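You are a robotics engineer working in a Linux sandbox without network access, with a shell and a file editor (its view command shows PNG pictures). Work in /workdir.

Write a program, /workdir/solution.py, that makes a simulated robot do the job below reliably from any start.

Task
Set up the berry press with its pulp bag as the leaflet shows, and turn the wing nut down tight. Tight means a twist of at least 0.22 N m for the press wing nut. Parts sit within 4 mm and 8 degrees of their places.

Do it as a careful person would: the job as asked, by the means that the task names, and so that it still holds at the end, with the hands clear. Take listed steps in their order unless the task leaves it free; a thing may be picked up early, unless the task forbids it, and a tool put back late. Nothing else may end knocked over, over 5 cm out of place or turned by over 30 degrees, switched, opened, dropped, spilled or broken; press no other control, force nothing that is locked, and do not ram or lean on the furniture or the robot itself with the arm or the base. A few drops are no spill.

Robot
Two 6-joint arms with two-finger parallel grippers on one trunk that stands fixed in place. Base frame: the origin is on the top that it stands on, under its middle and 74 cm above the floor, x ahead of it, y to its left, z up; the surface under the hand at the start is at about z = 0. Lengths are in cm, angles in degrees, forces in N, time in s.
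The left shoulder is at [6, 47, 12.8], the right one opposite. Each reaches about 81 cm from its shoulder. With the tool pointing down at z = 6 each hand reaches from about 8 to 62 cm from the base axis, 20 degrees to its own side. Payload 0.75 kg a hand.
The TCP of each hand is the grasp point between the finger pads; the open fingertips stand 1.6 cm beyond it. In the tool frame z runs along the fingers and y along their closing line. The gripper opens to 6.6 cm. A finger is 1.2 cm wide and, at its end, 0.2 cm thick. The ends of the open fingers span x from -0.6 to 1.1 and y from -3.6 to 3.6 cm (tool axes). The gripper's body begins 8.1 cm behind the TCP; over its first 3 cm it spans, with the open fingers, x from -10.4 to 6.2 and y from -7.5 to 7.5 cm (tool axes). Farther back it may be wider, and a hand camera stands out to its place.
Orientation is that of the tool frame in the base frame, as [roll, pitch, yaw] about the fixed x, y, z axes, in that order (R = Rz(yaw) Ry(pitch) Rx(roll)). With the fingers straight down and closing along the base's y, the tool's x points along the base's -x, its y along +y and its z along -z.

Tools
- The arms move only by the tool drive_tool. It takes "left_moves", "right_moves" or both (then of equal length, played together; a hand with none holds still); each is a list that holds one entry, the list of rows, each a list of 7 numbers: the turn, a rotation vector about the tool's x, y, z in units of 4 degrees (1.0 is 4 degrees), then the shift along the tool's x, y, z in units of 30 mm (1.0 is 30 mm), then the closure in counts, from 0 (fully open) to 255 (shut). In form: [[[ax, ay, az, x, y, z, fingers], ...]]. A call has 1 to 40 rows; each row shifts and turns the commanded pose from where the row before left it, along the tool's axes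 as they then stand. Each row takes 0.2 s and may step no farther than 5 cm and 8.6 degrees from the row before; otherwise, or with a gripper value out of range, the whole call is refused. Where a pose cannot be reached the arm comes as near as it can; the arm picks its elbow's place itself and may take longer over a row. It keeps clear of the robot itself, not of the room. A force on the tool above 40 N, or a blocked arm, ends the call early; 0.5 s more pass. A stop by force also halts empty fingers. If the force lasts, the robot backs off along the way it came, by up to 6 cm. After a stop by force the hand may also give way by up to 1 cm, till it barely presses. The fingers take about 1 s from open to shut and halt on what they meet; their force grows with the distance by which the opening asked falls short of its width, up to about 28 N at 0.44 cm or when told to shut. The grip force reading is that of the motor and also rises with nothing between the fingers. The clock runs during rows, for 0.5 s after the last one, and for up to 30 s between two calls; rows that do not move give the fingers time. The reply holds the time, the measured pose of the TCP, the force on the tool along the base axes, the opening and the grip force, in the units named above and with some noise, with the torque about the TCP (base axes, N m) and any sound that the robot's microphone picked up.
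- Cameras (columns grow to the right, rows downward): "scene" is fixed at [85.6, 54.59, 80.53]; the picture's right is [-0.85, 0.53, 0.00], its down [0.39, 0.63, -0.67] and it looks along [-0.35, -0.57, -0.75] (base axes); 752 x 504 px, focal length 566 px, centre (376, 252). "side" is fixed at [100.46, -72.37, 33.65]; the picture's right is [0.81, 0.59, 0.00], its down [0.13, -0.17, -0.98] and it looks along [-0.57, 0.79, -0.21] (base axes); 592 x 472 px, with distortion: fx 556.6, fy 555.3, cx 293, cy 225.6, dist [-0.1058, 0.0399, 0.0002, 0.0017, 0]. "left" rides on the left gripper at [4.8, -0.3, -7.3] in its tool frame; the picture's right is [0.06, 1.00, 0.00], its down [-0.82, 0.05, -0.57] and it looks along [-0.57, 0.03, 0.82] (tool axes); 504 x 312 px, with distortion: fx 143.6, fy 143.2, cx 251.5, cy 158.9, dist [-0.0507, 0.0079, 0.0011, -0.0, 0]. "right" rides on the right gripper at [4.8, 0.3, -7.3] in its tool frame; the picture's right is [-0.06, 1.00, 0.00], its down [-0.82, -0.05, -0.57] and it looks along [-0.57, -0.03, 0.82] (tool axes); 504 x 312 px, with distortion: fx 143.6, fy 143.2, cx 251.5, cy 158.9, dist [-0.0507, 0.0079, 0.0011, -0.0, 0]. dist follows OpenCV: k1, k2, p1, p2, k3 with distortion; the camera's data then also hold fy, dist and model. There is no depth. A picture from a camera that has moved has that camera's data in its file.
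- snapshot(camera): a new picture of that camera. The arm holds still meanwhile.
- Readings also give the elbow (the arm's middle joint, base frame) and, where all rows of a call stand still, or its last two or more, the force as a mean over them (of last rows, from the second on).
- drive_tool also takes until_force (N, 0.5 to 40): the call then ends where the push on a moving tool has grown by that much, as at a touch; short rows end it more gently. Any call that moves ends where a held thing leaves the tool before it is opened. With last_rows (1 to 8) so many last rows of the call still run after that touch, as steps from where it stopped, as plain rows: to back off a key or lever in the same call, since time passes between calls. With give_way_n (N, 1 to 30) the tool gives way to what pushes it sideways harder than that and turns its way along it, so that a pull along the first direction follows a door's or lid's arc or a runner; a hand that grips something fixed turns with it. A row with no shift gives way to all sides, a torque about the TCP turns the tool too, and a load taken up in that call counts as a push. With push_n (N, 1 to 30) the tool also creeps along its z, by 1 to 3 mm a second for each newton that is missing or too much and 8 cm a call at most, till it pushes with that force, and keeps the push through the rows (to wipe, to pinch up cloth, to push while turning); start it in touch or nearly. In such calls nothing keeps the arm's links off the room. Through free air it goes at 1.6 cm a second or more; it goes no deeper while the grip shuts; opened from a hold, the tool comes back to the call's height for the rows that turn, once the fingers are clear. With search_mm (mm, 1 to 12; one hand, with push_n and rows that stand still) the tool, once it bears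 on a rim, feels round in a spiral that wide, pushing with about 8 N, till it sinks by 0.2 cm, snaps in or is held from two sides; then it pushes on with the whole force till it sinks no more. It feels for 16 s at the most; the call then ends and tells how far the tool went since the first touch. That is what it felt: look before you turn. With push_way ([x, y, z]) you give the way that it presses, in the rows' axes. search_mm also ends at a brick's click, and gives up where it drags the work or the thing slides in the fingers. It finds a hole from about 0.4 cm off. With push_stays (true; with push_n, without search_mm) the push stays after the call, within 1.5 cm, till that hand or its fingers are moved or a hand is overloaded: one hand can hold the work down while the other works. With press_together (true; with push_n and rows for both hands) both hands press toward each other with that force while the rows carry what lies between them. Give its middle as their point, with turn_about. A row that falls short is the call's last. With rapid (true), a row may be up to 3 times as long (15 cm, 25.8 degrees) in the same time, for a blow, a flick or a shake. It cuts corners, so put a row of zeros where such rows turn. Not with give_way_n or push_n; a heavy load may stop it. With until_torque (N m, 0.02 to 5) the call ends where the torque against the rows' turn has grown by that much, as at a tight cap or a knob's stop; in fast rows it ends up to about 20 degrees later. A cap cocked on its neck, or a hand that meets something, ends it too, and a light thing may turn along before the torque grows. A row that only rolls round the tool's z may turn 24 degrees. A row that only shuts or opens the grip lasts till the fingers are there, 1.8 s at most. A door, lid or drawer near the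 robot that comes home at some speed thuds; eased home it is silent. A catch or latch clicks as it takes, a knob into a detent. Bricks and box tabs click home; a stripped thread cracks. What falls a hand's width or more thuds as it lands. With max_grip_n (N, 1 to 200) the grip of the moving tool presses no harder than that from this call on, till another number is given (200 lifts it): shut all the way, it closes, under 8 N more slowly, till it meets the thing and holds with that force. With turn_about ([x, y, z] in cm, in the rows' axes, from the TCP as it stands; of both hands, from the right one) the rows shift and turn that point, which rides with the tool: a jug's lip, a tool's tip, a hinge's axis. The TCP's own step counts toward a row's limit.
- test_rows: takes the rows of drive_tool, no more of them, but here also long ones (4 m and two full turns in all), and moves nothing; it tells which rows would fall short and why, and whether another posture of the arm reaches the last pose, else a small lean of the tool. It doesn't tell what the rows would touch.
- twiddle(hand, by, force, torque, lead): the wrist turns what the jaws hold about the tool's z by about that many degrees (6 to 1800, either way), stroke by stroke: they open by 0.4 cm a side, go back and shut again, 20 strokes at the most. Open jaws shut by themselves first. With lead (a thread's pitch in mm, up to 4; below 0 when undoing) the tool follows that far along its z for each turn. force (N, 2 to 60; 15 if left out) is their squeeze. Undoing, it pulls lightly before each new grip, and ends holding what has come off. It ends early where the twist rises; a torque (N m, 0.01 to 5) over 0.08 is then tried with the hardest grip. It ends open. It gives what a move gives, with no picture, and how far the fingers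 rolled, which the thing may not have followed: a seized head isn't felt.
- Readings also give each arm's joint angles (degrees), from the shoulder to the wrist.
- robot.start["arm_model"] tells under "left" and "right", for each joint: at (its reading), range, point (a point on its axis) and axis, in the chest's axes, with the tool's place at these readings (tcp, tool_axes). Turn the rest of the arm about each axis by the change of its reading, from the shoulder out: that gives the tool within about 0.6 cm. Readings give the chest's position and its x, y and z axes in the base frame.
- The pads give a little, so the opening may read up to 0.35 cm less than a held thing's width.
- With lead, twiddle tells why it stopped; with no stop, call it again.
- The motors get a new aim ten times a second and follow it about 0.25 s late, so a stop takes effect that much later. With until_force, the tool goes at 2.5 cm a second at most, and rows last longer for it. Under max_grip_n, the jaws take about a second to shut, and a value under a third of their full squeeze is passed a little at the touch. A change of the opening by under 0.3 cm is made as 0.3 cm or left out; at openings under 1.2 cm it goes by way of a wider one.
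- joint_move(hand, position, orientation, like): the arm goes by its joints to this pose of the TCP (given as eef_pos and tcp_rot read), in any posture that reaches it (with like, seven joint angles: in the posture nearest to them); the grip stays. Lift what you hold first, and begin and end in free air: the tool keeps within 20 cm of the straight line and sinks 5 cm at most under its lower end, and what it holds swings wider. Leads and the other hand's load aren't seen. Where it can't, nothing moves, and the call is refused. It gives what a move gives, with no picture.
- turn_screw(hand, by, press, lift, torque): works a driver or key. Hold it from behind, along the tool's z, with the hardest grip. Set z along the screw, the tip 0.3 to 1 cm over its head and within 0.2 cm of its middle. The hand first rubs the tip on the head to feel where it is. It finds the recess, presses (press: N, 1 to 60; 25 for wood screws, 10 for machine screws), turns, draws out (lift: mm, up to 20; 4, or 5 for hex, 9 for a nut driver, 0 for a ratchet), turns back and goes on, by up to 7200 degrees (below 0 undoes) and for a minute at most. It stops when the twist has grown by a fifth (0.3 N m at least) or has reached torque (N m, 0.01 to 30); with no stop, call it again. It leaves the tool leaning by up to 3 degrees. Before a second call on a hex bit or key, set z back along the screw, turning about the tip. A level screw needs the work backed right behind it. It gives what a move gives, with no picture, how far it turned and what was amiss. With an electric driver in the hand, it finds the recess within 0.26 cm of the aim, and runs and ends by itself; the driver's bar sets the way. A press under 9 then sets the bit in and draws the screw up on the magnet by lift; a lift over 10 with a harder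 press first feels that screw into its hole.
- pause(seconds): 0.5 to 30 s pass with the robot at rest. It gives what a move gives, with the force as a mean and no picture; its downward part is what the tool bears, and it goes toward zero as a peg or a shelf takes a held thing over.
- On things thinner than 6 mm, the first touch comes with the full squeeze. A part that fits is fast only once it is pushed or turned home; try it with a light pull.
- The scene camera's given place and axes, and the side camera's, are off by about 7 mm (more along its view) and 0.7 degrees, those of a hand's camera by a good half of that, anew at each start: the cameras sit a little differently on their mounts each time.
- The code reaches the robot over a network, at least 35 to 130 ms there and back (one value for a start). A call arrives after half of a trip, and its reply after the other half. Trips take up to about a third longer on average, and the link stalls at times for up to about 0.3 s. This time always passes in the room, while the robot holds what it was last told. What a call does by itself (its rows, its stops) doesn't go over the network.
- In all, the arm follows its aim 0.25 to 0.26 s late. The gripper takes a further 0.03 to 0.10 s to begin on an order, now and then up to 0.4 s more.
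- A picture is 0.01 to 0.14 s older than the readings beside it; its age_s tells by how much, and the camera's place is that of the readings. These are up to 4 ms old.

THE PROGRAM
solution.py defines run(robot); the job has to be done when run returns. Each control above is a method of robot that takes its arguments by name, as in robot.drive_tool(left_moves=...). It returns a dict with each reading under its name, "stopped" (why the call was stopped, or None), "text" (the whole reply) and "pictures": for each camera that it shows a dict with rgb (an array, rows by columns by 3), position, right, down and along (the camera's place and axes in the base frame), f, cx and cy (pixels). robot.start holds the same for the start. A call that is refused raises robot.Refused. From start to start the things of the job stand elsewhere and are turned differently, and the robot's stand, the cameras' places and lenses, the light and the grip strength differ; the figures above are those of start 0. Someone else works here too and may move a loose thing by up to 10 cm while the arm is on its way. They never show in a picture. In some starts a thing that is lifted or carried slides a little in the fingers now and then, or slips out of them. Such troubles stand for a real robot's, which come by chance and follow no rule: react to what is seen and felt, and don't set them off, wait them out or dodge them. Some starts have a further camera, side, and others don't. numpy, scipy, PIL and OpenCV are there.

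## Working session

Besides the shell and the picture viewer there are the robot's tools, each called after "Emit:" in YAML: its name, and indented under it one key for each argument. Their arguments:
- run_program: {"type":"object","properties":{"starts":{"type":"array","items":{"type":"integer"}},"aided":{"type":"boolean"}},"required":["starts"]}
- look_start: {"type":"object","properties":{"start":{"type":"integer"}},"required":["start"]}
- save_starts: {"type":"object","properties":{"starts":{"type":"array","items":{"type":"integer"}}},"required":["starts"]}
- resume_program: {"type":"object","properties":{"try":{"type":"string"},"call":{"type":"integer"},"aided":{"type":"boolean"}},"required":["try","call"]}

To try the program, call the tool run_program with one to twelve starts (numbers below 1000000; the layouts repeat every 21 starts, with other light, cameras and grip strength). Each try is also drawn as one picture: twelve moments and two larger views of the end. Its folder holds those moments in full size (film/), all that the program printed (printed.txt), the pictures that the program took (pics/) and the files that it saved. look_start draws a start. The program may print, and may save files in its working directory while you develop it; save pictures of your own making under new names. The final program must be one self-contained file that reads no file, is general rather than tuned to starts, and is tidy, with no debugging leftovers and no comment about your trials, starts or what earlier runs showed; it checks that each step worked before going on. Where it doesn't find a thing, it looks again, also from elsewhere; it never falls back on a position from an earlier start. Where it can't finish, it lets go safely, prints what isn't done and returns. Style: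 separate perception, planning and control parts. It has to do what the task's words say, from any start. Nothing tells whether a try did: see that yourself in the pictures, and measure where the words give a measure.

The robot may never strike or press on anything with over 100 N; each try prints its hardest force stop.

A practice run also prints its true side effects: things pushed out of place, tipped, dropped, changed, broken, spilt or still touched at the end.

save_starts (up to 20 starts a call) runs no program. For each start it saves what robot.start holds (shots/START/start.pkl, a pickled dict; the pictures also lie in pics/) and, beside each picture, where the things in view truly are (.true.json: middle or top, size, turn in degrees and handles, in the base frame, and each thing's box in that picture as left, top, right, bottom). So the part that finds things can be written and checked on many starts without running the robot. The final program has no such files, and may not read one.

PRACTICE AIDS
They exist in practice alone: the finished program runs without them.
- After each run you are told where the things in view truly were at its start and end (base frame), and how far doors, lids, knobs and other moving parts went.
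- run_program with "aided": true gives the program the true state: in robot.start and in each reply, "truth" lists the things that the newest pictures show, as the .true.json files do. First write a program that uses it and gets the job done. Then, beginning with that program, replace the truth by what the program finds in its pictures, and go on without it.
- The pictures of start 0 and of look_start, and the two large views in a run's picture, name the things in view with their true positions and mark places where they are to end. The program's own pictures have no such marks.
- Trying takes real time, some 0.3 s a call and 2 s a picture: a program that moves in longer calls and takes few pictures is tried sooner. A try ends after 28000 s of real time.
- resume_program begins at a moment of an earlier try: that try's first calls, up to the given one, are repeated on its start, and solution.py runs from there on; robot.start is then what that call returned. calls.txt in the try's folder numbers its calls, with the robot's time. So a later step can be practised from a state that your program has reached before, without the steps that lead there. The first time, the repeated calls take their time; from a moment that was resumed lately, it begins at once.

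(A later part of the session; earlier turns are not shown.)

Emit:
run_program:
  starts: [130,131,132,133,134,135,136,137,139,140,141,142]
  aided: true

```text
start 130: the program ran to its end; ended at 1313 s after 1029 calls; force stops 0; side effects: none; picture: runs/041_start130/film.png
truly, at the start (base frame, cm): berry press base middle [41.3, -1.9, 9.3], turned 91.0 degrees; drain grate middle [54.9, -13.2, 2.2], turned 91.0 degrees; berry pulp bag middle [58.1, -27.9, 2.9], turned -178.0 degrees; slatted press drum middle [38.1, -23.0, 4.4], turned 91.0 degrees; half-round press plate middle [33.9, 14.9, 2.5], turned 91.0 degrees; press block middle [38.9, 24.2, 1.9], turned 93.0 degrees; half-round press plate middle [44.1, 15.1, 2.5], turned -89.0 degrees; press block middle [57.8, 23.3, 1.9], turned 91.0 degrees; press yoke middle [60.0, 16.6, 2.2], turned -136.0 degrees; thrust ring middle [54.8, -3.2, 1.4], turned -38.0 degrees; press wing nut middle [55.2, 27.8, 2.3], turned 173.0 degrees; leaflet middle [19.4, -2.3, 14.2], turned 91.0 degrees; project board middle [35.8, -2.0, 0.5], turned 91.0 degrees
truly, at the end (base frame, cm): berry press base middle [41.3, -1.8, 9.3], turned 89.0 degrees; berry pulp bag middle [41.3, -2.0, 6.3], turned -128.0 degrees; slatted press drum middle [41.3, -1.7, 7.2], turned 65.0 degrees; half-round press plate middle [38.6, -1.7, 9.9], turned 89.0 degrees; press block middle [41.3, -3.9, 11.9], turned 89.0 degrees; half-round press plate middle [44.1, -1.9, 9.9], turned -91.0 degrees; press block middle [41.4, 0.3, 11.9], turned 89.0 degrees; press yoke middle [41.3, -1.7, 13.6], turned -91.0 degrees; thrust ring middle [41.3, -1.7, 15.4], turned -30.0 degrees; press wing nut middle [41.3, -1.8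, 17.3], turned 69.0 degrees; project board middle [35.8, -2.0, 0.5], turned 91.0 degrees; leaflet middle [19.4, -2.3, 14.2], turned 91.0 degrees
[179]  find drum True was 0.12 moved 7.7 [-26.9  -1.4  -0. ] tilt 0
[179]     match 0.56 err 0.4 true tilt 0 z 4.4
[179] Setback: the drum isn't where it was
[1029] The press is set up and its wing nut is tight.

start 131: the program ran to its end; ended at 1386 s after 1107 calls; force stops 0; side effects: none; picture: runs/041_start131/film.png
truly, at the start (base frame, cm): berry press base middle [43.2, -4.7, 9.3], turned 98.0 degrees; drain grate middle [62.2, -13.3, 2.2], turned -153.0 degrees; berry pulp bag middle [62.2, -33.5, 2.9], turned -148.0 degrees; slatted press drum middle [42.8, -26.0, 4.4], turned 98.0 degrees; half-round press plate middle [33.6, 11.0, 2.5], turned 98.0 degrees; press block middle [37.3, 20.9, 1.9], turned 100.0 degrees; half-round press plate middle [43.7, 12.5, 2.5], turned -82.0 degrees; press block middle [36.1, 28.2, 1.9], turned -92.0 degrees; press yoke middle [57.5, 28.3, 2.2], turned -80.0 degrees; thrust ring middle [63.5, 14.1, 0.5], turned -49.0 degrees; press wing nut middle [46.7, 24.7, 2.3], turned 17.0 degrees; leaflet middle [21.5, -8.0, 14.2], turned 98.0 degrees; project board middle [37.7, -5.6, 0.5], turned 98.0 degrees
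truly, at the end (base frame, cm): berry press base middle [43.2, -4.8, 9.3], turned 98.0 degrees; berry pulp bag middle [43.2, -4.9, 6.3], turned -72.0 degrees; slatted press drum middle [43.0, -4.9, 7.2], turned 24.0 degrees; half-round press plate middle [40.6, -5.3, 9.9], turned 98.0 degrees; press block middle [43.5, -6.9, 11.9], turned 99.0 degrees; half-round press plate middle [45.8, -4.5, 9.9], turned -81.0 degrees; press block middle [43.0, -2.8, 11.9], turned -82.0 degrees; press yoke middle [43.2, -4.8, 13.6], turned -82.0 degrees; thrust ring middle [43.2, -4.8, 15.4], turned -132.0 degrees; press wing nut middle [43.2, -4.8, 17.3], turned -168.0 degrees; leaflet middle [21.5, -8.0, 14.2], turned 98.0 degrees; project board middle [37.7, -5.6, 0.5], turned 98.0 degrees
[1107] The press is set up and its wing nut is tight.

start 132: the program ran to its end; ended at 1340 s after 1099 calls; force stops 0; side effects: none; picture: runs/041_start132/film.png
truly, at the start (base frame, cm): berry press base middle [43.3, -4.3, 9.3], turned 83.0 degrees; drain grate middle [60.4, -5.7, 2.2], turned 151.0 degrees; berry pulp bag middle [51.2, -34.2, 2.9], turned -83.0 degrees; slatted press drum middle [37.1, -24.6, 4.4], turned 83.0 degrees; half-round press plate middle [38.4, 13.5, 2.5], turned 83.0 degrees; press block middle [44.7, 22.0, 1.9], turned 85.0 degrees; half-round press plate middle [48.6, 12.2, 2.5], turned -97.0 degrees; press block middle [34.8, 26.7, 1.9], turned -163.0 degrees; press yoke middle [61.7, 20.9, 2.2], turned 19.0 degrees; thrust ring middle [53.6, 25.6, 1.4], turned -158.0 degrees; press wing nut middle [64.1, 6.8, 2.3], turned -122.0 degrees; leaflet middle [21.6, -1.4, 14.2], turned 83.0 degrees; project board middle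 [37.8, -3.6, 0.5], turned 83.0 degrees
truly, at the end (base frame, cm): berry press base middle [43.3, -4.3, 9.3], turned 82.0 degrees; berry pulp bag middle [43.4, -4.3, 6.3], turned -134.0 degrees; slatted press drum middle [43.3, -4.1, 7.2], turned 90.0 degrees; half-round press plate middle [40.6, -3.9, 9.9], turned 83.0 degrees; press block middle [43.0, -6.4, 11.9], turned -97.0 degrees; half-round press plate middle [46.0, -4.6, 9.9], turned -98.0 degrees; press block middle [43.6, -2.2, 11.9], turned -98.0 degrees; press yoke middle [43.3, -4.2, 13.6], turned -98.0 degrees; thrust ring middle [43.3, -4.2, 15.4], turned -112.0 degrees; press wing nut middle [43.3, -4.3, 17.3], turned -145.0 degrees; project board middle [37.8, -3.6, 0.5], turned 83.0 degrees; leaflet middle [21.6, -1.4, 14.2], turned 83.0 degrees
[650] Setback: the left hand is empty
[660]  find ring True was 0.00 moved 2.7 [30.8 -6.2 -0.1] tilt 0
[660]     match 0.80 err 0.4 true tilt 0 z 1.4
[1099] The press is set up and its wing nut is tight.

start 133: the program ran to its end; ended at 1433 s after 1173 calls; force stops 0; side effects: none; picture: runs/041_start133/film.png
truly, at the start (base frame, cm): berry press base middle [42.9, -2.3, 9.3], turned 87.0 degrees; drain grate middle [58.0, -14.7, 2.2], turned -82.0 degrees; berry pulp bag middle [52.6, -36.7, 2.9], turned 95.0 degrees; slatted press drum middle [38.3, -23.1, 4.4], turned 87.0 degrees; half-round press plate middle [36.7, 15.0, 2.5], turned 87.0 degrees; press block middle [42.3, 23.9, 1.9], turned 89.0 degrees; half-round press plate middle [49.9, 14.8, 2.5], turned 113.0 degrees; press block middle [34.3, 26.9, 1.9], turned 5.0 degrees; press yoke middle [60.6, 18.4, 2.2], turned -47.0 degrees; thrust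 ring middle [64.9, 3.0, 1.1], turned -39.0 degrees; press wing nut middle [53.5, 34.0, 1.3], turned 40.0 degrees; leaflet middle [21.0, -1.2, 14.2], turned 87.0 degrees; project board middle [37.4, -2.1, 0.5], turned 87.0 degrees
truly, at the end (base frame, cm): berry press base middle [42.9, -2.3, 9.3], turned 87.0 degrees; berry pulp bag middle [43.0, -2.4, 6.3], turned 80.0 degrees; slatted press drum middle [42.9, -2.2, 7.2], turned 37.0 degrees; half-round press plate middle [40.3, -2.2, 9.9], turned 87.0 degrees; press block middle [42.7, -4.5, 11.9], turned 87.0 degrees; half-round press plate middle [45.6, -2.4, 9.9], turned -93.0 degrees; press block middle [43.1, -0.3, 11.9], turned 87.0 degrees; press yoke middle [42.9, -2.2, 13.6], turned -93.0 degrees; thrust ring middle [42.9, -2.3, 15.4], turned -105.0 degrees; press wing nut middle [42.9, -2.3, 17.3], turned -127.0 degrees; project board middle [37.4, -2.0, 0.5], turned 87.0 degrees; leaflet middle [21.1, -1.2, 14.2], turned 87.0 degrees
[264]  find plate True was 0.08 moved 6.9 [14.  -3.3 -0. ] tilt 0
[264]     match 0.66 err 0.4 true tilt 0 z 2.5
[264] Setback: the plate isn't where it was
[1173] The press is set up and its wing nut is tight.

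start 134: the program ran to its end; ended at 1348 s after 1064 calls; force stops 0; side effects: none; picture: runs/041_start134/film.png
truly, at the start (base frame, cm): berry press base middle [40.7, -3.1, 9.3], turned 85.0 degrees; drain grate middle [53.2, -15.6, 2.2], turned 85.0 degrees; berry pulp bag middle [50.9, -37.1, 2.9], turned -64.0 degrees; slatted press drum middle [35.5, -23.7, 4.4], turned 85.0 degrees; half-round press plate middle [39.3, 15.8, 2.5], turned 14.0 degrees; press block middle [40.8, 23.2, 1.9], turned 87.0 degrees; half-round press plate middle [63.0, 21.2, 2.5], turned 81.0 degrees; press block middle [32.0, 28.1, 1.9], turned -95.0 degrees; press yoke middle [59.7, 10.1, 2.2], turned 59.0 degrees; thrust ring middle [59.0, -3.9, 1.4], turned -118.0 degrees; press wing nut middle [54.6, 29.2, 2.3], turned -31.0 degrees; leaflet middle [18.9, -1.3, 14.2], turned 85.0 degrees; project board middle [35.2, -2.6, 0.5], turned 85.0 degrees
truly, at the end (base frame, cm): berry press base middle [40.7, -3.1, 9.3], turned 85.0 degrees; berry pulp bag middle [40.6, -3.2, 6.3], turned -101.0 degrees; slatted press drum middle [40.7, -3.0, 7.2], turned 22.0 degrees; half-round press plate middle [38.1, -2.8, 9.9], turned 85.0 degrees; press block middle [40.9, -0.9, 11.9], turned -94.0 degrees; half-round press plate middle [43.4, -3.2, 9.9], turned -94.0 degrees; press block middle [40.6, -5.1, 11.9], turned 85.0 degrees; press yoke middle [40.8, -3.1, 13.6], turned 85.0 degrees; thrust ring middle [40.7, -3.2, 15.4], turned -84.0 degrees; press wing nut middle [40.7, -3.1, 17.3], turned -115.0 degrees; project board middle [35.2, -2.6, 0.5], turned 85.0 degrees; leaflet middle [18.9, -1.3, 14.2], turned 85.0 degrees
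[384]  find block True was 0.08 moved 6.6 [24.6 14.3 -0. ] tilt 0
[384]     match 0.68 err 0.2 true tilt 0 z 1.9
[384] Setback: the block isn't where it was
[1064] The press is set up and its wing nut is tight.

start 135: the program ran to its end; ended at 1390 s after 1091 calls; force stops 0; side effects: none; picture: runs/041_start135/film.png
truly, at the start (base frame, cm): berry press base middle [43.4, 1.0, 9.3], turned 93.0 degrees; drain grate middle [59.5, -2.0, 2.2], turned 110.0 degrees; berry pulp bag middle [57.3, -33.1, 2.8], turned -135.0 degrees; slatted press drum middle [41.0, -20.2, 4.4], turned 93.0 degrees; half-round press plate middle [35.4, 17.6, 2.5], turned 93.0 degrees; press block middle [38.9, 28.8, 1.9], turned -63.0 degrees; half-round press plate middle [52.3, 23.8, 2.5], turned 91.0 degrees; press block middle [60.9, 31.4, 1.9], turned -154.0 degrees; press yoke middle [52.1, 36.8, 1.9], turned -166.0 degrees; thrust ring middle [56.6, 14.5, 1.4], turned -155.0 degrees; press wing nut middle [62.2, 13.9, 2.3], turned 86.0 degrees; leaflet middle [21.6, -0.1, 14.2], turned 93.0 degrees; project board middle [37.9, 0.7, 0.5], turned 93.0 degrees
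truly, at the end (base frame, cm): berry press base middle [43.4, 1.0, 9.3], turned 93.0 degrees; berry pulp bag middle [43.4, 0.7, 6.3], turned 5.0 degrees; slatted press drum middle [43.4, 0.9, 7.2], turned -3.0 degrees; half-round press plate middle [46.2, 1.1, 9.9], turned -87.0 degrees; press block middle [43.5, -1.1, 11.9], turned 94.0 degrees; half-round press plate middle [40.8, 0.9, 9.9], turned 93.0 degrees; press block middle [43.3, 3.1, 11.9], turned -87.0 degrees; press yoke middle [43.4, 1.0, 13.6], turned 93.0 degrees; thrust ring middle [43.4, 1.0, 15.4], turned 144.0 degrees; press wing nut middle [43.4, 1.0, 17.3], turned 48.0 degrees; leaflet middle [21.6, -0.2, 14.2], turned 93.0 degrees; project board middle [37.9, 0.7, 0.5], turned 93.0 degrees
[1091] The press is set up and its wing nut is tight.

start 136: the program ran to its end; ended at 1374 s after 1092 calls; force stops 0; side effects: none; picture: runs/041_start136/film.png
truly, at the start (base frame, cm): berry press base middle [46.0, -2.2, 9.3], turned 83.0 degrees; drain grate middle [61.3, -9.2, 2.2], turned 158.0 degrees; berry pulp bag middle [57.2, -35.0, 2.9], turned 49.0 degrees; slatted press drum middle [39.8, -22.5, 4.4], turned 83.0 degrees; half-round press plate middle [41.1, 15.6, 2.5], turned 83.0 degrees; press block middle [47.4, 24.1, 1.9], turned 85.0 degrees; half-round press plate middle [51.3, 14.3, 2.5], turned -97.0 degrees; press block middle [43.9, 30.9, 1.9], turned 69.0 degrees; press yoke middle [62.5, 6.1, 2.2], turned -126.0 degrees; thrust ring middle [67.8, 24.0, 1.4], turned 81.0 degrees; press wing nut middle [60.2, 30.1, 2.3], turned 125.0 degrees; leaflet middle [24.3, 0.7, 14.2], turned 83.0 degrees; project board middle [40.6, -1.5, 0.5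], turned 83.0 degrees
truly, at the end (base frame, cm): berry press base middle [46.1, -1.6, 9.3], turned 78.0 degrees; berry pulp bag middle [45.9, -1.7, 6.3], turned 93.0 degrees; slatted press drum middle [46.2, -1.6, 7.2], turned 16.0 degrees; half-round press plate middle [43.6, -1.1, 9.9], turned 78.0 degrees; press block middle [45.8, -3.7, 11.9], turned -101.0 degrees; half-round press plate middle [48.9, -2.1, 9.9], turned -102.0 degrees; press block middle [46.6, 0.5, 11.9], turned -101.0 degrees; press yoke middle [46.2, -1.6, 13.6], turned -102.0 degrees; thrust ring middle [46.1, -1.5, 15.4], turned 42.0 degrees; press wing nut middle [46.1, -1.6, 17.3], turned 84.0 degrees; leaflet middle [24.4, 0.7, 14.2], turned 83.0 degrees; project board middle [40.6, -1.4, 0.5], turned 83.0 degrees
[1092] The press is set up and its wing nut is tight.

start 137: the program ran to its end; ended at 1310 s after 1049 calls; force stops 0; side effects: none; picture: runs/041_start137/film.png
truly, at the start (base frame, cm): berry press base middle [44.7, -0.2, 9.3], turned 89.0 degrees; drain grate middle [62.7, -3.9, 2.2], turned -9.0 degrees; berry pulp bag middle [55.7, -29.7, 2.9], turned -151.0 degrees; slatted press drum middle [41.0, -21.2, 4.4], turned 89.0 degrees; half-round press plate middle [37.8, 16.9, 2.5], turned 89.0 degrees; press block middle [43.0, 26.0, 1.9], turned 91.0 degrees; half-round press plate middle [48.0, 16.8, 2.5], turned -91.0 degrees; press block middle [37.7, 33.7, 1.9], turned 34.0 degrees; press yoke middle [61.3, 14.9, 2.2], turned -165.0 degrees; thrust ring middle [62.4, 33.4, 1.4], turned -63.0 degrees; press wing nut middle [60.0, 22.7, 2.3], turned -45.0 degrees; leaflet middle [22.8, 0.0, 14.2], turned 89.0 degrees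; project board middle [39.2, -0.1, 0.5], turned 89.0 degrees
truly, at the end (base frame, cm): berry press base middle [44.8, -0.1, 9.3], turned 89.0 degrees; berry pulp bag middle [44.8, -0.1, 6.3], turned -102.0 degrees; slatted press drum middle [44.9, -0.1, 7.2], turned 8.0 degrees; half-round press plate middle [42.2, -0.1, 9.9], turned 89.0 degrees; press block middle [44.7, -2.3, 11.9], turned 89.0 degrees; half-round press plate middle [47.5, -0.2, 9.9], turned -91.0 degrees; press block middle [44.8, 1.9, 11.9], turned 89.0 degrees; press yoke middle [44.8, -0.2, 13.6], turned 89.0 degrees; thrust ring middle [44.7, -0.2, 15.4], turned -173.0 degrees; press wing nut middle [44.8, -0.1, 17.3], turned -56.0 degrees; leaflet middle [22.9, 0.0, 14.2], turned 89.0 degrees; project board middle [39.2, -0.1, 0.5], turned 89.0 degrees
[619]  find nut True was 0.00 moved 7.0 [19.9 -8.8 -0.1] tilt 0
[619]     match 0.81 err 0.5 true tilt 0 z 2.3
[1049] The press is set up and its wing nut is tight.

start 139: the program ran to its end; ended at 1355 s after 1095 calls; force stops 0; side effects: none; picture: runs/041_start139/film.png
truly, at the start (base frame, cm): berry press base middle [39.2, -1.1, 9.3], turned 87.0 degrees; drain grate middle [52.1, -13.2, 2.2], turned 87.0 degrees; berry pulp bag middle [50.3, -31.0, 2.9], turned 98.0 degrees; slatted press drum middle [34.7, -21.9, 4.4], turned 87.0 degrees; half-round press plate middle [32.9, 16.3, 2.5], turned 87.0 degrees; press block middle [38.4, 25.2, 1.9], turned 89.0 degrees; half-round press plate middle [43.1, 15.8, 2.5], turned -93.0 degrees; press block middle [38.7, 30.2, 1.9], turned 85.0 degrees; press yoke middle [54.9, 11.5, 2.2], turned 137.0 degrees; thrust ring middle [60.2, 0.2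, 1.4], turned -43.0 degrees; press wing nut middle [59.3, 30.7, 2.3], turned -107.0 degrees; leaflet middle [17.3, 0.0, 14.2], turned 87.0 degrees; project board middle [33.7, -0.8, 0.5], turned 87.0 degrees
truly, at the end (base frame, cm): berry press base middle [39.2, -1.1, 9.3], turned 87.0 degrees; berry pulp bag middle [39.2, -1.1, 6.3], turned 73.0 degrees; slatted press drum middle [39.1, -1.0, 7.2], turned 77.0 degrees; half-round press plate middle [36.6, -0.9, 9.9], turned 87.0 degrees; press block middle [39.0, -3.0, 11.9], turned -93.0 degrees; half-round press plate middle [41.9, -1.1, 9.9], turned -93.0 degrees; press block middle [39.2, 1.1, 11.9], turned -93.0 degrees; press yoke middle [39.1, -1.0, 13.6], turned 87.0 degrees; thrust ring middle [39.1, -1.0, 15.4], turned 4.0 degrees; press wing nut middle [39.2, -1.1, 17.3], turned 2.0 degrees; project board middle [33.7, -0.8, 0.5], turned 87.0 degrees; leaflet middle [17.3, 0.0, 14.2], turned 87.0 degrees
[194]  find drum True was 0.20 moved 5.4 [-21.   -1.9  -0. ] tilt 0
[194]     match 0.61 err 0.4 true tilt 0 z 4.4
[194] Setback: the drum isn't where it was
[1095] The press is set up and its wing nut is tight.

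start 140: the program ran to its end; ended at 1338 s after 1077 calls; force stops 0; side effects: none; picture: runs/041_start140/film.png
truly, at the start (base frame, cm): berry press base middle [45.7, -3.8, 9.3], turned 85.0 degrees; drain grate middle [61.6, -8.3, 2.2], turned -104.0 degrees; berry pulp bag middle [60.8, -35.7, 2.9], turned 101.0 degrees; slatted press drum middle [41.9, -24.7, 4.4], turned 180.0 degrees; half-round press plate middle [40.0, 13.7, 2.5], turned 85.0 degrees; press block middle [41.6, 22.2, 1.9], turned 91.0 degrees; half-round press plate middle [50.2, 12.9, 2.5], turned -95.0 degrees; press block middle [44.1, 29.6, 1.9], turned 180.0 degrees; press yoke middle [63.9, 8.3, 2.2], turned -118.0 degrees; thrust ring middle [49.4, -15.1, 1.4], turned -8.0 degrees; press wing nut middle [62.4, 28.8, 2.3], turned 17.0 degrees; leaflet middle [23.9, -2.0, 14.2], turned 85.0 degrees; project board middle [40.2, -3.3, 0.5], turned 85.0 degrees
truly, at the end (base frame, cm): berry press base middle [45.7, -3.8, 9.3], turned 85.0 degrees; berry pulp bag middle [45.6, -4.0, 6.3], turned -176.0 degrees; slatted press drum middle [45.6, -3.7, 7.2], turned 128.0 degrees; half-round press plate middle [43.1, -3.6, 9.9], turned 85.0 degrees; press block middle [45.4, -5.9, 11.9], turned 86.0 degrees; half-round press plate middle [48.3, -4.0, 9.9], turned -95.0 degrees; press block middle [45.7, -1.6, 11.9], turned -94.0 degrees; press yoke middle [45.6, -3.7, 13.6], turned -94.0 degrees; thrust ring middle [45.6, -3.8, 15.4], turned -30.0 degrees; press wing nut middle [45.7, -3.8, 17.3], turned -96.0 degrees; leaflet middle [23.9, -2.0, 14.2], turned 85.0 degrees; project board middle [40.2, -3.3, 0.5], turned 85.0 degrees
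[622]     match 0.31 err 0.3 true tilt 0 z 1.4
[1077] The press is set up and its wing nut is tight.

start 141: the program ran to its end; ended at 1305 s after 1048 calls; force stops 0; side effects: none; picture: runs/041_start141/film.png
truly, at the start (base frame, cm): berry press base middle [40.2, 0.1, 9.3], turned 83.0 degrees; drain grate middle [55.6, -11.6, 2.2], turned -6.0 degrees; berry pulp bag middle [51.5, -32.5, 2.9], turned -172.0 degrees; slatted press drum middle [35.9, -22.8, 4.4], turned 83.0 degrees; half-round press plate middle [35.1, 17.8, 2.5], turned 83.0 degrees; press block middle [38.4, 28.2, 1.9], turned -122.0 degrees; half-round press plate middle [45.2, 16.6, 2.5], turned -97.0 degrees; press block middle [64.7, 29.8, 1.9], turned 178.0 degrees; press yoke middle [56.0, 18.1, 2.2], turned 152.0 degrees; thrust ring middle [55.1, -1.5, 1.4], turned -87.0 degrees; press wing nut middle [55.0, 32.0, 2.3], turned -65.0 degrees; leaflet middle [18.5, 2.6, 14.2], turned 83.0 degrees; project board middle [34.7, 0.7, 0.5], turned 83.0 degrees
truly, at the end (base frame, cm): berry press base middle [40.2, 0.1, 9.3], turned 83.0 degrees; berry pulp bag middle [40.2, 0.0, 6.3], turned 144.0 degrees; slatted press drum middle [40.1, 0.3, 7.2], turned 32.0 degrees; half-round press plate middle [37.5, 0.5, 9.9], turned 83.0 degrees; press block middle [40.4, 2.3, 11.9], turned 83.0 degrees; half-round press plate middle [42.8, -0.1, 9.9], turned -96.0 degrees; press block middle [40.0, -1.9, 11.9], turned -97.0 degrees; press yoke middle [40.2, 0.2, 13.6], turned 83.0 degrees; thrust ring middle [40.3, 0.2, 15.4], turned -86.0 degrees; press wing nut middle [40.2, 0.1, 17.3], turned -111.0 degrees; leaflet middle [18.5, 2.6, 14.2], turned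 83.0 degrees; project board middle [34.7, 0.7, 0.5], turned 83.0 degrees
[202] Setback: the right hand is empty
[212]  find drum True was 0.00 moved 18.0 [-17.5  -1.9  -0. ] tilt 0
[212]     match 0.58 err 0.4 true tilt 0 z 4.4
[560] Setback: the left hand is empty
[570]  find yoke True was 0.00 moved 3.4 [ 20.  -13.5  -0.1] tilt 0
[570]     match 0.68 err 0.3 true tilt 0 z 2.2
[640]     match 0.41 err 0.4 true tilt 0 z 1.4
[1048] The press is set up and its wing nut is tight.

start 142: the program ran to its end; ended at 1218 s after 1020 calls; force stops 0; side effects: none; picture: runs/041_start142/film.png
truly, at the start (base frame, cm): berry press base middle [42.0, 1.0, 9.3], turned 94.0 degrees; drain grate middle [59.9, -10.0, 2.2], turned -148.0 degrees; berry pulp bag middle [57.8, -30.8, 2.9], turned 27.0 degrees; slatted press drum middle [41.3, -18.7, 4.4], turned 177.0 degrees; half-round press plate middle [33.6, 17.4, 2.5], turned 94.0 degrees; press block middle [38.0, 27.0, 1.9], turned 96.0 degrees; half-round press plate middle [44.9, 19.1, 2.5], turned -65.0 degrees; press block middle [34.9, 35.2, 1.8], turned 135.0 degrees; press yoke middle [60.9, 17.0, 2.2], turned -94.0 degrees; thrust ring middle [54.7, 1.0, 1.4], turned 0.0 degrees; press wing nut middle [60.1, 35.7, 2.3], turned -79.0 degrees; leaflet middle [20.2, -0.7, 14.2], turned 94.0 degrees; project board middle [36.6, 0.6, 0.5], turned 94.0 degrees
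truly, at the end (base frame, cm): berry press base middle [42.1, 0.9, 9.3], turned 94.0 degrees; berry pulp bag middle [42.1, 1.0, 6.3], turned 65.0 degrees; slatted press drum middle [41.9, 1.1, 7.2], turned 94.0 degrees; half-round press plate middle [39.2, 0.8, 9.9], turned 94.0 degrees; press block middle [42.3, -1.1, 11.9], turned -86.0 degrees; half-round press plate middle [44.7, 1.2, 9.9], turned -86.0 degrees; press block middle [41.8, 3.1, 11.9], turned 94.0 degrees; press yoke middle [42.1, 1.0, 13.6], turned -86.0 degrees; thrust ring middle [42.0, 0.9, 15.4], turned -10.0 degrees; press wing nut middle [42.1, 0.9, 17.3], turned -109.0 degrees; project board middle [36.6, 0.6, 0.5], turned 94.0 degrees; leaflet middle [20.3, -0.7, 14.2], turned 94.0 degrees
[1020] The press is set up and its wing nut is tight.
```

```bash
cd /workdir && export OMP_NUM_THREADS=1 OPENBLAS_NUM_THREADS=1 && cp -r src old/src_041 && python ck.py 041 && cat mv.py && python mv.py 041_start136
```

```text
041_start130  ba 0.20 dr 0.10 pl 0.09 pl 0.18 bl 0.04 bl 0.06 yo 0.12 ri 0.14 nu 0.01 | grasps 12 air 1 setb 1 finds 1 strokes 15 0.47 z 14.97
041_start131  gr 0.10 ba 0.10 dr 0.22 pl 0.13 pl 0.07 bl 0.02 bl 0.12 yo 0.06 ri 0.10 nu 0.01 | grasps 11 air 1 setb 0 finds 0 strokes 14 0.45 z 14.9
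041_start132  gr 0.10 ba 0.10 dr 0.20 pl 0.10 pl 0.12 bl 0.02 bl 0.02 yo 0.12 ri 0.14 nu 0.01 | grasps 12 air 1 setb 1 finds 1 strokes 14 0.42 z 14.95
041_start133  gr 0.10 ba 0.14 dr 0.10 pl 0.05 pl 0.08 bl 0.14 bl 0.13 yo 0.12 ri 0.10 nu 0.01 | grasps 14 air 2 setb 1 finds 1 strokes 16 0.48 z 14.91
041_start134  gr 0.10 ba 0.14 dr 0.10 pl 0.08 pl 0.15 bl 0.11 bl 0.12 yo 0.12 ri 0.14 nu 0.01 | grasps 11 air 0 setb 1 finds 1 strokes 14 0.44 z 14.93
041_start135  ba 0.30 dr 0.10 pl 0.18 pl 0.05 bl 0.01 bl 0.01 yo 0.06 ri 0.10 nu 0.01 | grasps 10 air 0 setb 0 finds 0 strokes 14 0.45 z 14.96
041_start136  ba 0.22 dr 0.10 pl 0.09 pl 0.23 bl 0.14 bl 0.08 yo 0.12 ri 0.14 nu 0.01 | grasps 11 air 1 setb 0 finds 0 strokes 13 0.46 z 14.88
041_start137  ba 0.00 dr 0.10 pl 0.06 pl 0.09 bl 0.12 bl 0.11 yo 0.12 ri 0.17 nu 0.01 | grasps 11 air 1 setb 0 finds 1 strokes 13 0.3 z 14.97
041_start139  ba 0.00 dr 0.14 pl 0.07 pl 0.16 bl 0.22 bl 0.15 yo 0.15 ri 0.17 nu 0.01 | grasps 11 air 0 setb 1 finds 1 strokes 16 0.42 z 14.95
041_start140  gr 0.10 ba 0.22 dr 0.14 pl 0.04 pl 0.04 bl 0.12 bl 0.21 yo 0.15 ri 0.14 nu 0.01 | grasps 11 air 1 setb 0 finds 2 strokes 15 0.43 z 14.92
041_start141  ba 0.10 dr 0.22 pl 0.12 pl 0.12 bl 0.13 bl 0.10 yo 0.12 ri 0.17 nu 0.01 | grasps 12 air 0 setb 2 finds 3 strokes 13 0.46 z 14.89
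041_start142  gr 0.14 ba 0.10 dr 0.28 pl 0.29 pl 0.12 bl 0.11 bl 0.19 yo 0.12 ri 0.14 nu 0.01 | grasps 10 air 0 setb 0 finds 0 strokes 13 0.43 z 14.93
"""mv.py prefix [min]: when base, leaflet and loose things that aren't handled moved"""
from dev import *
lim=float(sys.argv[2]) if len(sys.argv)>2 else .25
for run in sorted(glob.glob(f'runs/{sys.argv[1]}*')):
    L=loadlog(os.path.basename(run)); old=None; last=''; n0=0; o=[]; cur=''
    for name,k,d in L:
        if k=='print' and not d['text'].startswith(('survey',' find')):
            last=' '.join(d['text'].split()[:3]); cur=d['text'].split()[1] if d['text'].startswith('grasp') else cur
        if name=='snapshot' and k['camera']=='scene' and d.get('truth'):
            T=[u for u in d['truth'] if NAMES[u['name']]]
            for u in T if old else []:
                vs=[v for v in old if v['name']==u['name']]; n=NAMES[u['name']]
                if len(vs)!=1+(n in('plate','block')) or n==cur or n not in('base','leaflet') and u['centre'][2]>4.6: continue
                v=min(vs,key=lambda v:np.linalg.norm(np.subtract(u['centre'],v['centre']))); g=np.linalg.norm(np.subtract(u['centre'],v['centre'])); y=wrap(u['yaw']-v['yaw'])
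                if g>lim or abs(y)>1.5*lim/.25: o.append(f"{n0}-{d['n']} [{last}] {n} {g:.1f}/{y:.0f}")
            old=T; n0=d['n']
    print(run[5:],'; '.join(o))
041_start136 1047-1085 [stroke 0.22 z] base 0.5/-4
```

```bash
cd /workdir && export OMP_NUM_THREADS=1 OPENBLAS_NUM_THREADS=1 && python tl.py 041_start136 1028 1090 "M" | cut -c1-170; python mv.py 040 .2;  python mv.py 041 .2; cat tq.py
```

```text
1028 r [46.09 -2.06 17.6 ] lag [-0.01 -0.02  0.29] F [ 2  3 10] w 4.59 M [-0.17, -0.22, 0.21] [ 0.31 -0.43 -0.07]
1029 r [46.11 -2.03 17.62] lag [-0.    0.02  0.31] F [ 4  4 12] w 4.59 M [-0.2, -0.15, 0.19] [ 0.5  -0.44 -0.2 ]
1030 r [46.09 -2.06 17.71] lag [-0.02 -0.01  0.4 ] F [ 4  6 12] w 4.59 M [-0.27, -0.2, 0.17] [ 0.45 -0.38 -0.17]
1031 r [46.01 -2.09 17.81] lag [-0.1  -0.04  0.5 ] F [ 1  1 11] w 4.62 M [-0.28, -0.15, 0.16] [ 0.4  -0.23 -0.24]
1032 r [45.97 -2.06 17.88] lag [-0.14 -0.01  0.57] F [-8 -8  7] w 4.62 M [-0.08, -0.31, 0.21] [ 0.35 -0.3   0.03]
1033 r [45.99 -2.02 17.91] lag [-0.12  0.03  0.6 ] F [-8 -7  7] w 4.62 M [-0.08, -0.51, 0.15] [ 0.38 -0.42  0.08]
1034 r [45.98 -2.02 17.93] lag [-0.13  0.03  0.62] F [-12 -12   6] w 4.62 M [-0.1, -0.52, 0.2] [ 0.4  -0.37 -0.01]
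1035 r [45.96 -2.03 17.96] lag [-0.15  0.01  0.66] F [-12 -13   6] w 4.62 M [-0.12, -0.51, 0.17] [ 0.44 -0.35 -0.09]
1036 r [45.97 -2.02 18.02] lag [-0.13  0.02  0.71] F [-9 -9 10] w 4.62 M [-0.37, -0.35, 0.17] [ 0.51 -0.35 -0.07]
1037 r [45.98 -1.99 18.06] lag [-0.12  0.05  0.75] F [-2 -1 13] w 4.62 M [-0.51, -0.31, 0.21] [ 0.59 -0.38  0.05]
1038 r [45.99 -1.97 18.08] lag [-0.12  0.08  0.77] F [ 2  4 15] w 4.62 M [-0.44, -0.18, 0.18] [ 0.78 -0.63 -0.09]
1039 r [45.95 -2.   18.09] lag [-0.16  0.04  0.79] F [-13 -13   5] w 4.62 M [-0.19, -0.55, 0.18] [ 0.6  -0.58 -0.02]
1040 r [46.06 -1.85 17.68] lag [-0.05  0.2   0.37] F [ -9 -10   2] w 4.62 M [-0.11, -0.28, 0.17] [ 0.66 -0.49 -0.02]
1041 r [46.06 -1.81 17.73] lag [-0.05  0.23  0.42] F [-1  0  9] w 4.62 M [-0.3, -0.13, 0.21] [ 0.76 -0.49 -0.14]
1042 r [46.07 -1.81 17.75] lag [-0.04  0.24  0.44] F [-5 -4  5] w 4.62 M [-0.12, -0.42, 0.21] [ 0.67 -0.62  0.22]
1043 r [46.06 -1.8  17.76] lag [-0.04  0.25  0.45] F [-5 -4  4] w 4.62 M [-0.13, -0.3, 0.2] [ 0.6  -0.7   0.12]
1044 r [46.3  -2.31 16.8 ] lag [ 0.19 -0.26 -0.51] F [-10  -9  -3] w 4.59 M [0.13, -0.08, -0.12] [-0.42  0.41 -0.63]
1045 r [45.46 -3.23 20.77] lag [ 0.3  -0.12 -0.06] F [-1  1 -6] w 4.59 M [0.15, 0.0, -0.11] [-0.05 -0.   -0.7 ]
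1048 LOOK ['right', 'scene', 'side'] 
1048 # stroke 0.22 z 14.91
1050 r [45.33 -3.09 20.38] lag [ 0.15  0.01 -0.34] F [-8 -9 -5] w 4.59 M [0.02, 0.01, -0.14] [-0.39  0.42 -0.6 ]
1051 r [45.29 -3.13 20.96] lag [ 0.1  -0.04  0.23] F [ 3  3 -3] w 4.59 M [0.12, -0.03, -0.05] [-0.12 -0.11 -0.16]
1052 r [46.1  -2.15 16.77] lag [-0.05 -0.13 -0.43] F [-1  1  3] w 4.59 M [-0.09, 0.18, -0.12] [-0.48  0.25 -0.09]
1053 r [46.17 -2.08 16.8 ] lag [ 0.03 -0.05 -0.41] F [ 0 -1 -5] w 4.59 M [0.01, 0.1, -0.14] [-0.3   0.   -0.11]
1054 r [46.28 -1.84 18.01] lag [0.14 0.18 0.81] F [12 14  4] w 4.59 M [-0.03, 0.05, -0.08] [ 1.11 -0.95 -0.04]
1055 r [46.02 -2.1  16.93] lag [-0.13 -0.08 -0.28] F [1 1 3] w 4.59 M [0.1, -0.07, 0.11] [-0.12  0.26 -0.  ]
1056 r [46.12 -2.18 17.23] lag [-0.02 -0.15  0.02] F [-11 -15  -7] w 4.59 M [0.1, -0.02, 0.05] [-0.33 -0.14 -0.11]
1057 r [46.12 -1.99 17.03] lag [-0.02  0.03 -0.17] F [-3 -3 -1] w 4.59 M [-0.18, 0.09, 0.11] [ 0.11  0.07 -0.42]
1058 r [46.   -2.02 17.09] lag [-0.14  0.   -0.11] F [-14 -15  -7] w 4.59 M [0.0, -0.18, 0.12] [-0.1  0.4 -0.3]
1059 r [46.12 -1.99 17.06] lag [-0.02  0.04 -0.14] F [ -9 -11  -4] w 4.59 M [0.09, -0.02, 0.11] [ 0.07  0.13 -0.63]
1060 r [46.19 -2.18 17.13] lag [ 0.05 -0.15 -0.07] F [-12 -14  -6] w 4.59 M [0.05, -0.1, 0.12] [-0.03  0.37 -0.56]
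1061 r [46.17 -2.09 17.11] lag [ 0.03 -0.07 -0.1 ] F [-5 -6 -2] w 4.59 M [-0.16, -0.03, 0.11] [ 0.19  0.36 -0.47]
1062 r [46.19 -2.07 17.07] lag [ 0.04 -0.05 -0.13] F [-12 -16  -7] w 4.59 M [0.01, -0.19, 0.1] [ 0.16  0.21 -0.41]
1063 r [46.18 -2.09 17.32] lag [ 0.04 -0.06  0.12] F [ -9 -13  -4] w 4.59 M [-0.05, 0.11, 0.13] [ 0.08  0.18 -0.52]
1064 r [46.2  -2.03 17.27] lag [ 0.06 -0.01  0.06] F [-3 -4  0] w 4.59 M [-0.09, 0.04, 0.11] [ 0.18  0.06 -0.67]
1065 r [46.18 -1.98 17.28] lag [0.04 0.05 0.07] F [2 1 3] w 4.62 M [-0.24, 0.09, 0.2] [ 0.18 -0.01 -0.51]
1066 r [46.18 -1.94 17.28] lag [0.04 0.08 0.08] F [1 1 3] w 4.65 M [-0.33, 0.03, 0.2] [ 0.15 -0.19 -0.22]
1067 r [46.21 -1.95 17.29] lag [0.07 0.08 0.09] F [-1 -2  2] w 4.65 M [-0.2, -0.11, 0.26] [ 0.22 -0.23 -0.2 ]
1068 r [46.23 -1.98 17.25] lag [0.09 0.04 0.05] F [1 0 2] w 4.62 M [-0.03, -0.18, 0.25] [ 0.21 -0.13 -0.42]
1069 r [46.31 -2.07 16.96] lag [ 0.17 -0.04 -0.25] F [7 8 4] w 4.65 M [-0.13, -0.21, 0.29] [ 0.03 -0.08 -0.07]
1070 r [46.3  -2.09 17.  ] lag [ 0.16 -0.06 -0.21] F [12 11  0] w 4.65 M [0.05, -0.07, 0.34] [ 0.12 -0.07 -0.19]
1071 r [46.3  -2.16 17.1 ] lag [ 0.15 -0.14 -0.11] F [13 12 -1] w 4.65 M [0.1, -0.07, 0.38] [ 0.02 -0.02 -0.33]
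1072 r [46.27 -2.33 17.19] lag [ 0.13 -0.31 -0.02] F [ 9  7 -1] w 4.65 M [0.04, -0.03, 0.25] [-0.13  0.09 -0.58]
1073 r [46.18 -2.47 17.3 ] lag [ 0.04 -0.45  0.1 ] F [ 0 -3  0] w 4.71 M [-0.34, 0.0, 0.38] [-0.6   0.19 -0.13]
1074 r [46.2  -2.42 17.31] lag [ 0.06 -0.4   0.11] F [-15 -22  -5] w 4.74 M [0.03, -0.19, 0.43] [-0.53  0.09 -0.38]
1075 r [46.23 -2.37 17.31] lag [ 0.09 -0.35  0.11] F [ -7 -12   1] w 4.71 M [-0.34, -0.05, 0.43] [-0.62  0.09  0.03]
1076 r [46.19 -2.21 17.28] lag [ 0.05 -0.18  0.07] F [-2 -5  3] w 4.71 M [-0.24, 0.2, 0.44] [-0.28  0.1  -0.12]
1077 r [46.14 -2.16 17.25] lag [ 0.   -0.13  0.04] F [-11 -15  -2] w 4.71 M [-0.1, -0.01, 0.47] [-0.3   0.18  0.02]
1078 r [46.13 -2.13 17.26] lag [-0.01 -0.11  0.06] F [-3 -5  3] w 4.74 M [-0.35, 0.0, 0.52] [-0.33  0.12  0.12]
1079 r [46.13 -2.07 17.27] lag [-0.01 -0.04  0.07] F [2 0 5] w 4.74 M [-0.57, 0.12, 0.49] [-0.27  0.08  0.26]
1080 r [46.15 -1.92 17.25] lag [0.01 0.1  0.04] F [2 0 6] w 4.74 M [-0.34, -0.07, 0.56] [ 0.03 -0.    0.46]
1081 r [46.13 -1.92 17.23] lag [-0.01  0.1   0.02] F [2 1 3] w 4.77 M [-0.27, -0.25, 0.57] [ 0.08 -0.22  0.44]
1082 r [45.94 -1.84 17.01] lag [-0.2   0.18 -0.19] F [-13 -16  -6] w 4.59 M [0.08, 0.05, -0.11] [-0.21  0.29 -0.21]
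1083 r [45.11 -2.78 20.79] lag [-0.08  0.31  0.07] F [ 0 -1 -6] w 4.59 M [0.15, -0.01, -0.07] [-0.04  0.04 -0.16]
1086 LOOK ['right', 'scene', 'side'] 
1086 # stroke 0.46 z 14.88
1087 r [ 41.75 -32.74  26.95] lag [-0.06  0.17  1.04] F [10  6  7] w 4.59 M [-0.1, 0.11, -0.15] [ 0.47 -0.52  0.04]
1088 r [ 41.68 -32.86  26.93] lag [-0.13  0.05  1.02] F [-2 -1 -3] w 6.6 M [0.09, -0.09, 0.07] [ 0.14 -0.38 -0.01]
040_start108 469-476 [grasp block left] board 54.5/-1
040_start117 
040_start123 
040_start124 
040_start125 
040_start126 
040_start127 776-783 [grasp nut left] board 54.2/0; 1073-1120 [stroke 0.06 z] base 0.2/-1
040_start128 
041_start130 983-1022 [stroke 0.15 z] base 0.2/-2
041_start131 
041_start132 
041_start133 
041_start134 
041_start135 
041_start136 1047-1085 [stroke 0.22 z] base 0.5/-4
041_start137 550-557 [grasp yoke left] nut 7.0/2
041_start139 
041_start140 
041_start141 
041_start142 
"""tq.py prefixes: twist against roll in the last stroke"""
from dev import *
for run in sorted(f for p in sys.argv[1:] for f in glob.glob(f'runs/{p}*')):
    L=loadlog(os.path.basename(run)); S=[d['n'] for n,k,d in L if k=='print' and d['text'].startswith('stroke')]
    if len(S)<2: continue
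    o=[]
    for name,k,d in L:
        if name=='drive_tool' and S[-2]<d['n']<S[-1]:
            s=list(k)[0][:-6]; R=Rotation.from_euler('xyz',d[s+'_tcp_rot'],degrees=True).as_matrix(); o.append(f"{d[s+'_joint angles'][-1]:.0f}:{-100*np.dot(d[s+'_moment'],R[:,2]):.0f}")
    print(run[5:],s[0],round(180-tilt_of(R)),' '.join(o[-13:-2]))
```

```bash
cd /workdir && export OMP_NUM_THREADS=1 OPENBLAS_NUM_THREADS=1 && python tl.py 041_start137 1015 1049 "M" | cut -c1-170
```

```text
1015 r [45.29  0.04 17.33] lag [-0.11 -0.03 -0.06] F [-3 -4 -5] w 4.61 M [0.04, -0.2, 0.12] [-0.28  0.11  0.57]
1016 r [45.36  0.07 17.36] lag [-0.04  0.   -0.03] F [6 7 0] w 4.61 M [0.05, -0.23, 0.16] [ 0.05 -0.02  0.22]
1017 r [45.34  0.05 17.39] lag [-0.06 -0.02 -0.  ] F [13 15  4] w 4.61 M [-0.15, -0.08, 0.15] [-0.12  0.02  0.28]
1018 r [45.37  0.04 17.45] lag [-0.03 -0.03  0.06] F [10 11  2] w 4.59 M [0.01, -0.29, 0.15] [-0.18  0.02  0.58]
1019 r [45.32 -0.01 17.51] lag [-0.07 -0.08  0.11] F [10 12  3] w 4.61 M [-0.08, -0.13, 0.15] [ 0.13 -0.24  0.59]
1020 r [45.31 -0.01 17.56] lag [-0.09 -0.08  0.16] F [-2 -1  2] w 4.61 M [0.01, -0.46, 0.17] [-0.24 -0.43  0.89]
1021 r [45.34 -0.01 17.58] lag [-0.06 -0.07  0.19] F [-5 -4  7] w 4.61 M [-0.14, -0.39, 0.21] [-0.11 -0.45  0.89]
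1022 r [45.36  0.04 17.62] lag [-0.04 -0.03  0.23] F [ 4  5 11] w 4.61 M [-0.28, -0.3, 0.16] [-0.07 -0.44  0.42]
1023 r [45.34  0.01 17.64] lag [-0.06 -0.06  0.25] F [ 4  6 11] w 4.61 M [-0.16, -0.14, 0.2] [-0.09 -0.58  0.63]
1024 r [45.28  0.06 17.74] lag [-0.11 -0.01  0.34] F [ 3  5 11] w 4.61 M [-0.16, -0.28, 0.22] [ 0.17 -0.34  0.65]
1025 r [45.31  0.11 17.76] lag [-0.09  0.04  0.37] F [-2 -2 10] w 4.61 M [-0.31, -0.36, 0.21] [ 0.21 -0.56  0.77]
1026 r [45.3   0.12 17.79] lag [-0.1   0.05  0.4 ] F [ 2  4 12] w 4.61 M [-0.32, -0.29, 0.19] [ 0.46 -0.76  0.8 ]
1027 r [45.26  0.05 17.83] lag [-0.14 -0.02  0.44] F [-8 -8  6] w 4.61 M [-0.04, -0.6, 0.18] [ 0.27 -0.58  0.76]
1028 r [45.26  0.07 17.86] lag [-0.14  0.    0.47] F [-10 -11   6] w 4.61 M [-0.05, -0.6, 0.17] [ 0.23 -0.68  0.95]
1029 r [45.25  0.1  17.91] lag [-0.15  0.03  0.52] F [-12 -14   6] w 4.61 M [-0.13, -0.4, 0.15] [ 0.19 -0.41  0.65]
1030 r [45.23  0.12 18.  ] lag [-0.17  0.06  0.61] F [-10 -11   6] w 4.61 M [-0.14, -0.58, 0.22] [ 0.15 -0.49  0.88]
1031 r [45.27  0.24 18.05] lag [-0.13  0.17  0.66] F [-5 -5 11] w 4.61 M [-0.23, -0.44, 0.25] [ 0.4  -0.79  0.96]
1032 r [45.23  0.16 18.07] lag [-0.17  0.09  0.67] F [ 0  1 15] w 4.63 M [-0.29, -0.36, 0.2] [ 0.27 -0.89  0.91]
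1033 r [45.22  0.17 18.09] lag [-0.17  0.1   0.7 ] F [-2 -1 14] w 4.63 M [-0.41, -0.43, 0.18] [ 0.34 -1.03  1.25]
1034 r [45.2   0.15 18.12] lag [-0.2   0.08  0.73] F [-12 -14   8] w 4.63 M [-0.13, -0.58, 0.24] [ 0.28 -0.98  1.08]
1035 r [45.22  0.25 18.17] lag [-0.17  0.18  0.78] F [-13 -14  10] w 4.63 M [-0.18, -0.64, 0.23] [ 0.41 -1.08  1.26]
1036 r [45.29  0.45 17.58] lag [-0.1   0.38  0.18] F [ 0  3 11] w 4.63 M [-0.33, -0.21, 0.15] [ 0.59 -0.74  0.86]
1037 r [45.35  0.47 17.7 ] lag [-0.05  0.4   0.3 ] F [ 8 11 11] w 4.64 M [-0.37, -0.23, 0.31] [ 0.65 -0.93  1.04]
1038 r [45.35  0.47 17.71] lag [-0.05  0.4   0.31] F [4 8 8] w 4.64 M [-0.37, -0.16, 0.39] [ 0.66 -1.    1.2 ]
1039 r [45.78 -0.08 16.51] lag [ 0.38 -0.14 -0.88] F [-4 -4  1] w 4.61 M [0.09, 0.01, -0.13] [-0.5   0.28 -0.38]
1040 r [44.82 -1.36 19.94] lag [ 0.42 -0.25 -0.92] F [ 1  0 -5] w 4.61 M [0.08, -0.06, -0.04] [-0.59  0.4  -0.23]
1043 LOOK ['right', 'scene', 'side'] 
1043 # stroke 0.3 z 14.97
1044 r [ 42.88 -33.25  25.79] lag [ 0.37 -0.43 -0.5 ] F [6 3 2] w 4.61 M [0.1, -0.07, -0.13] [-0.3   0.91 -0.23]
1045 r [ 42.87 -33.2   25.8 ] lag [ 0.36 -0.38 -0.49] F [8 3 3] w 6.61 M [-0.06, -0.01, -0.11] [-0.14  1.02 -0.28]
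1049 LOOK ['scene', 'side', 'left', 'right'] 
1049 # The press is set up and its wing nut is tight.
```

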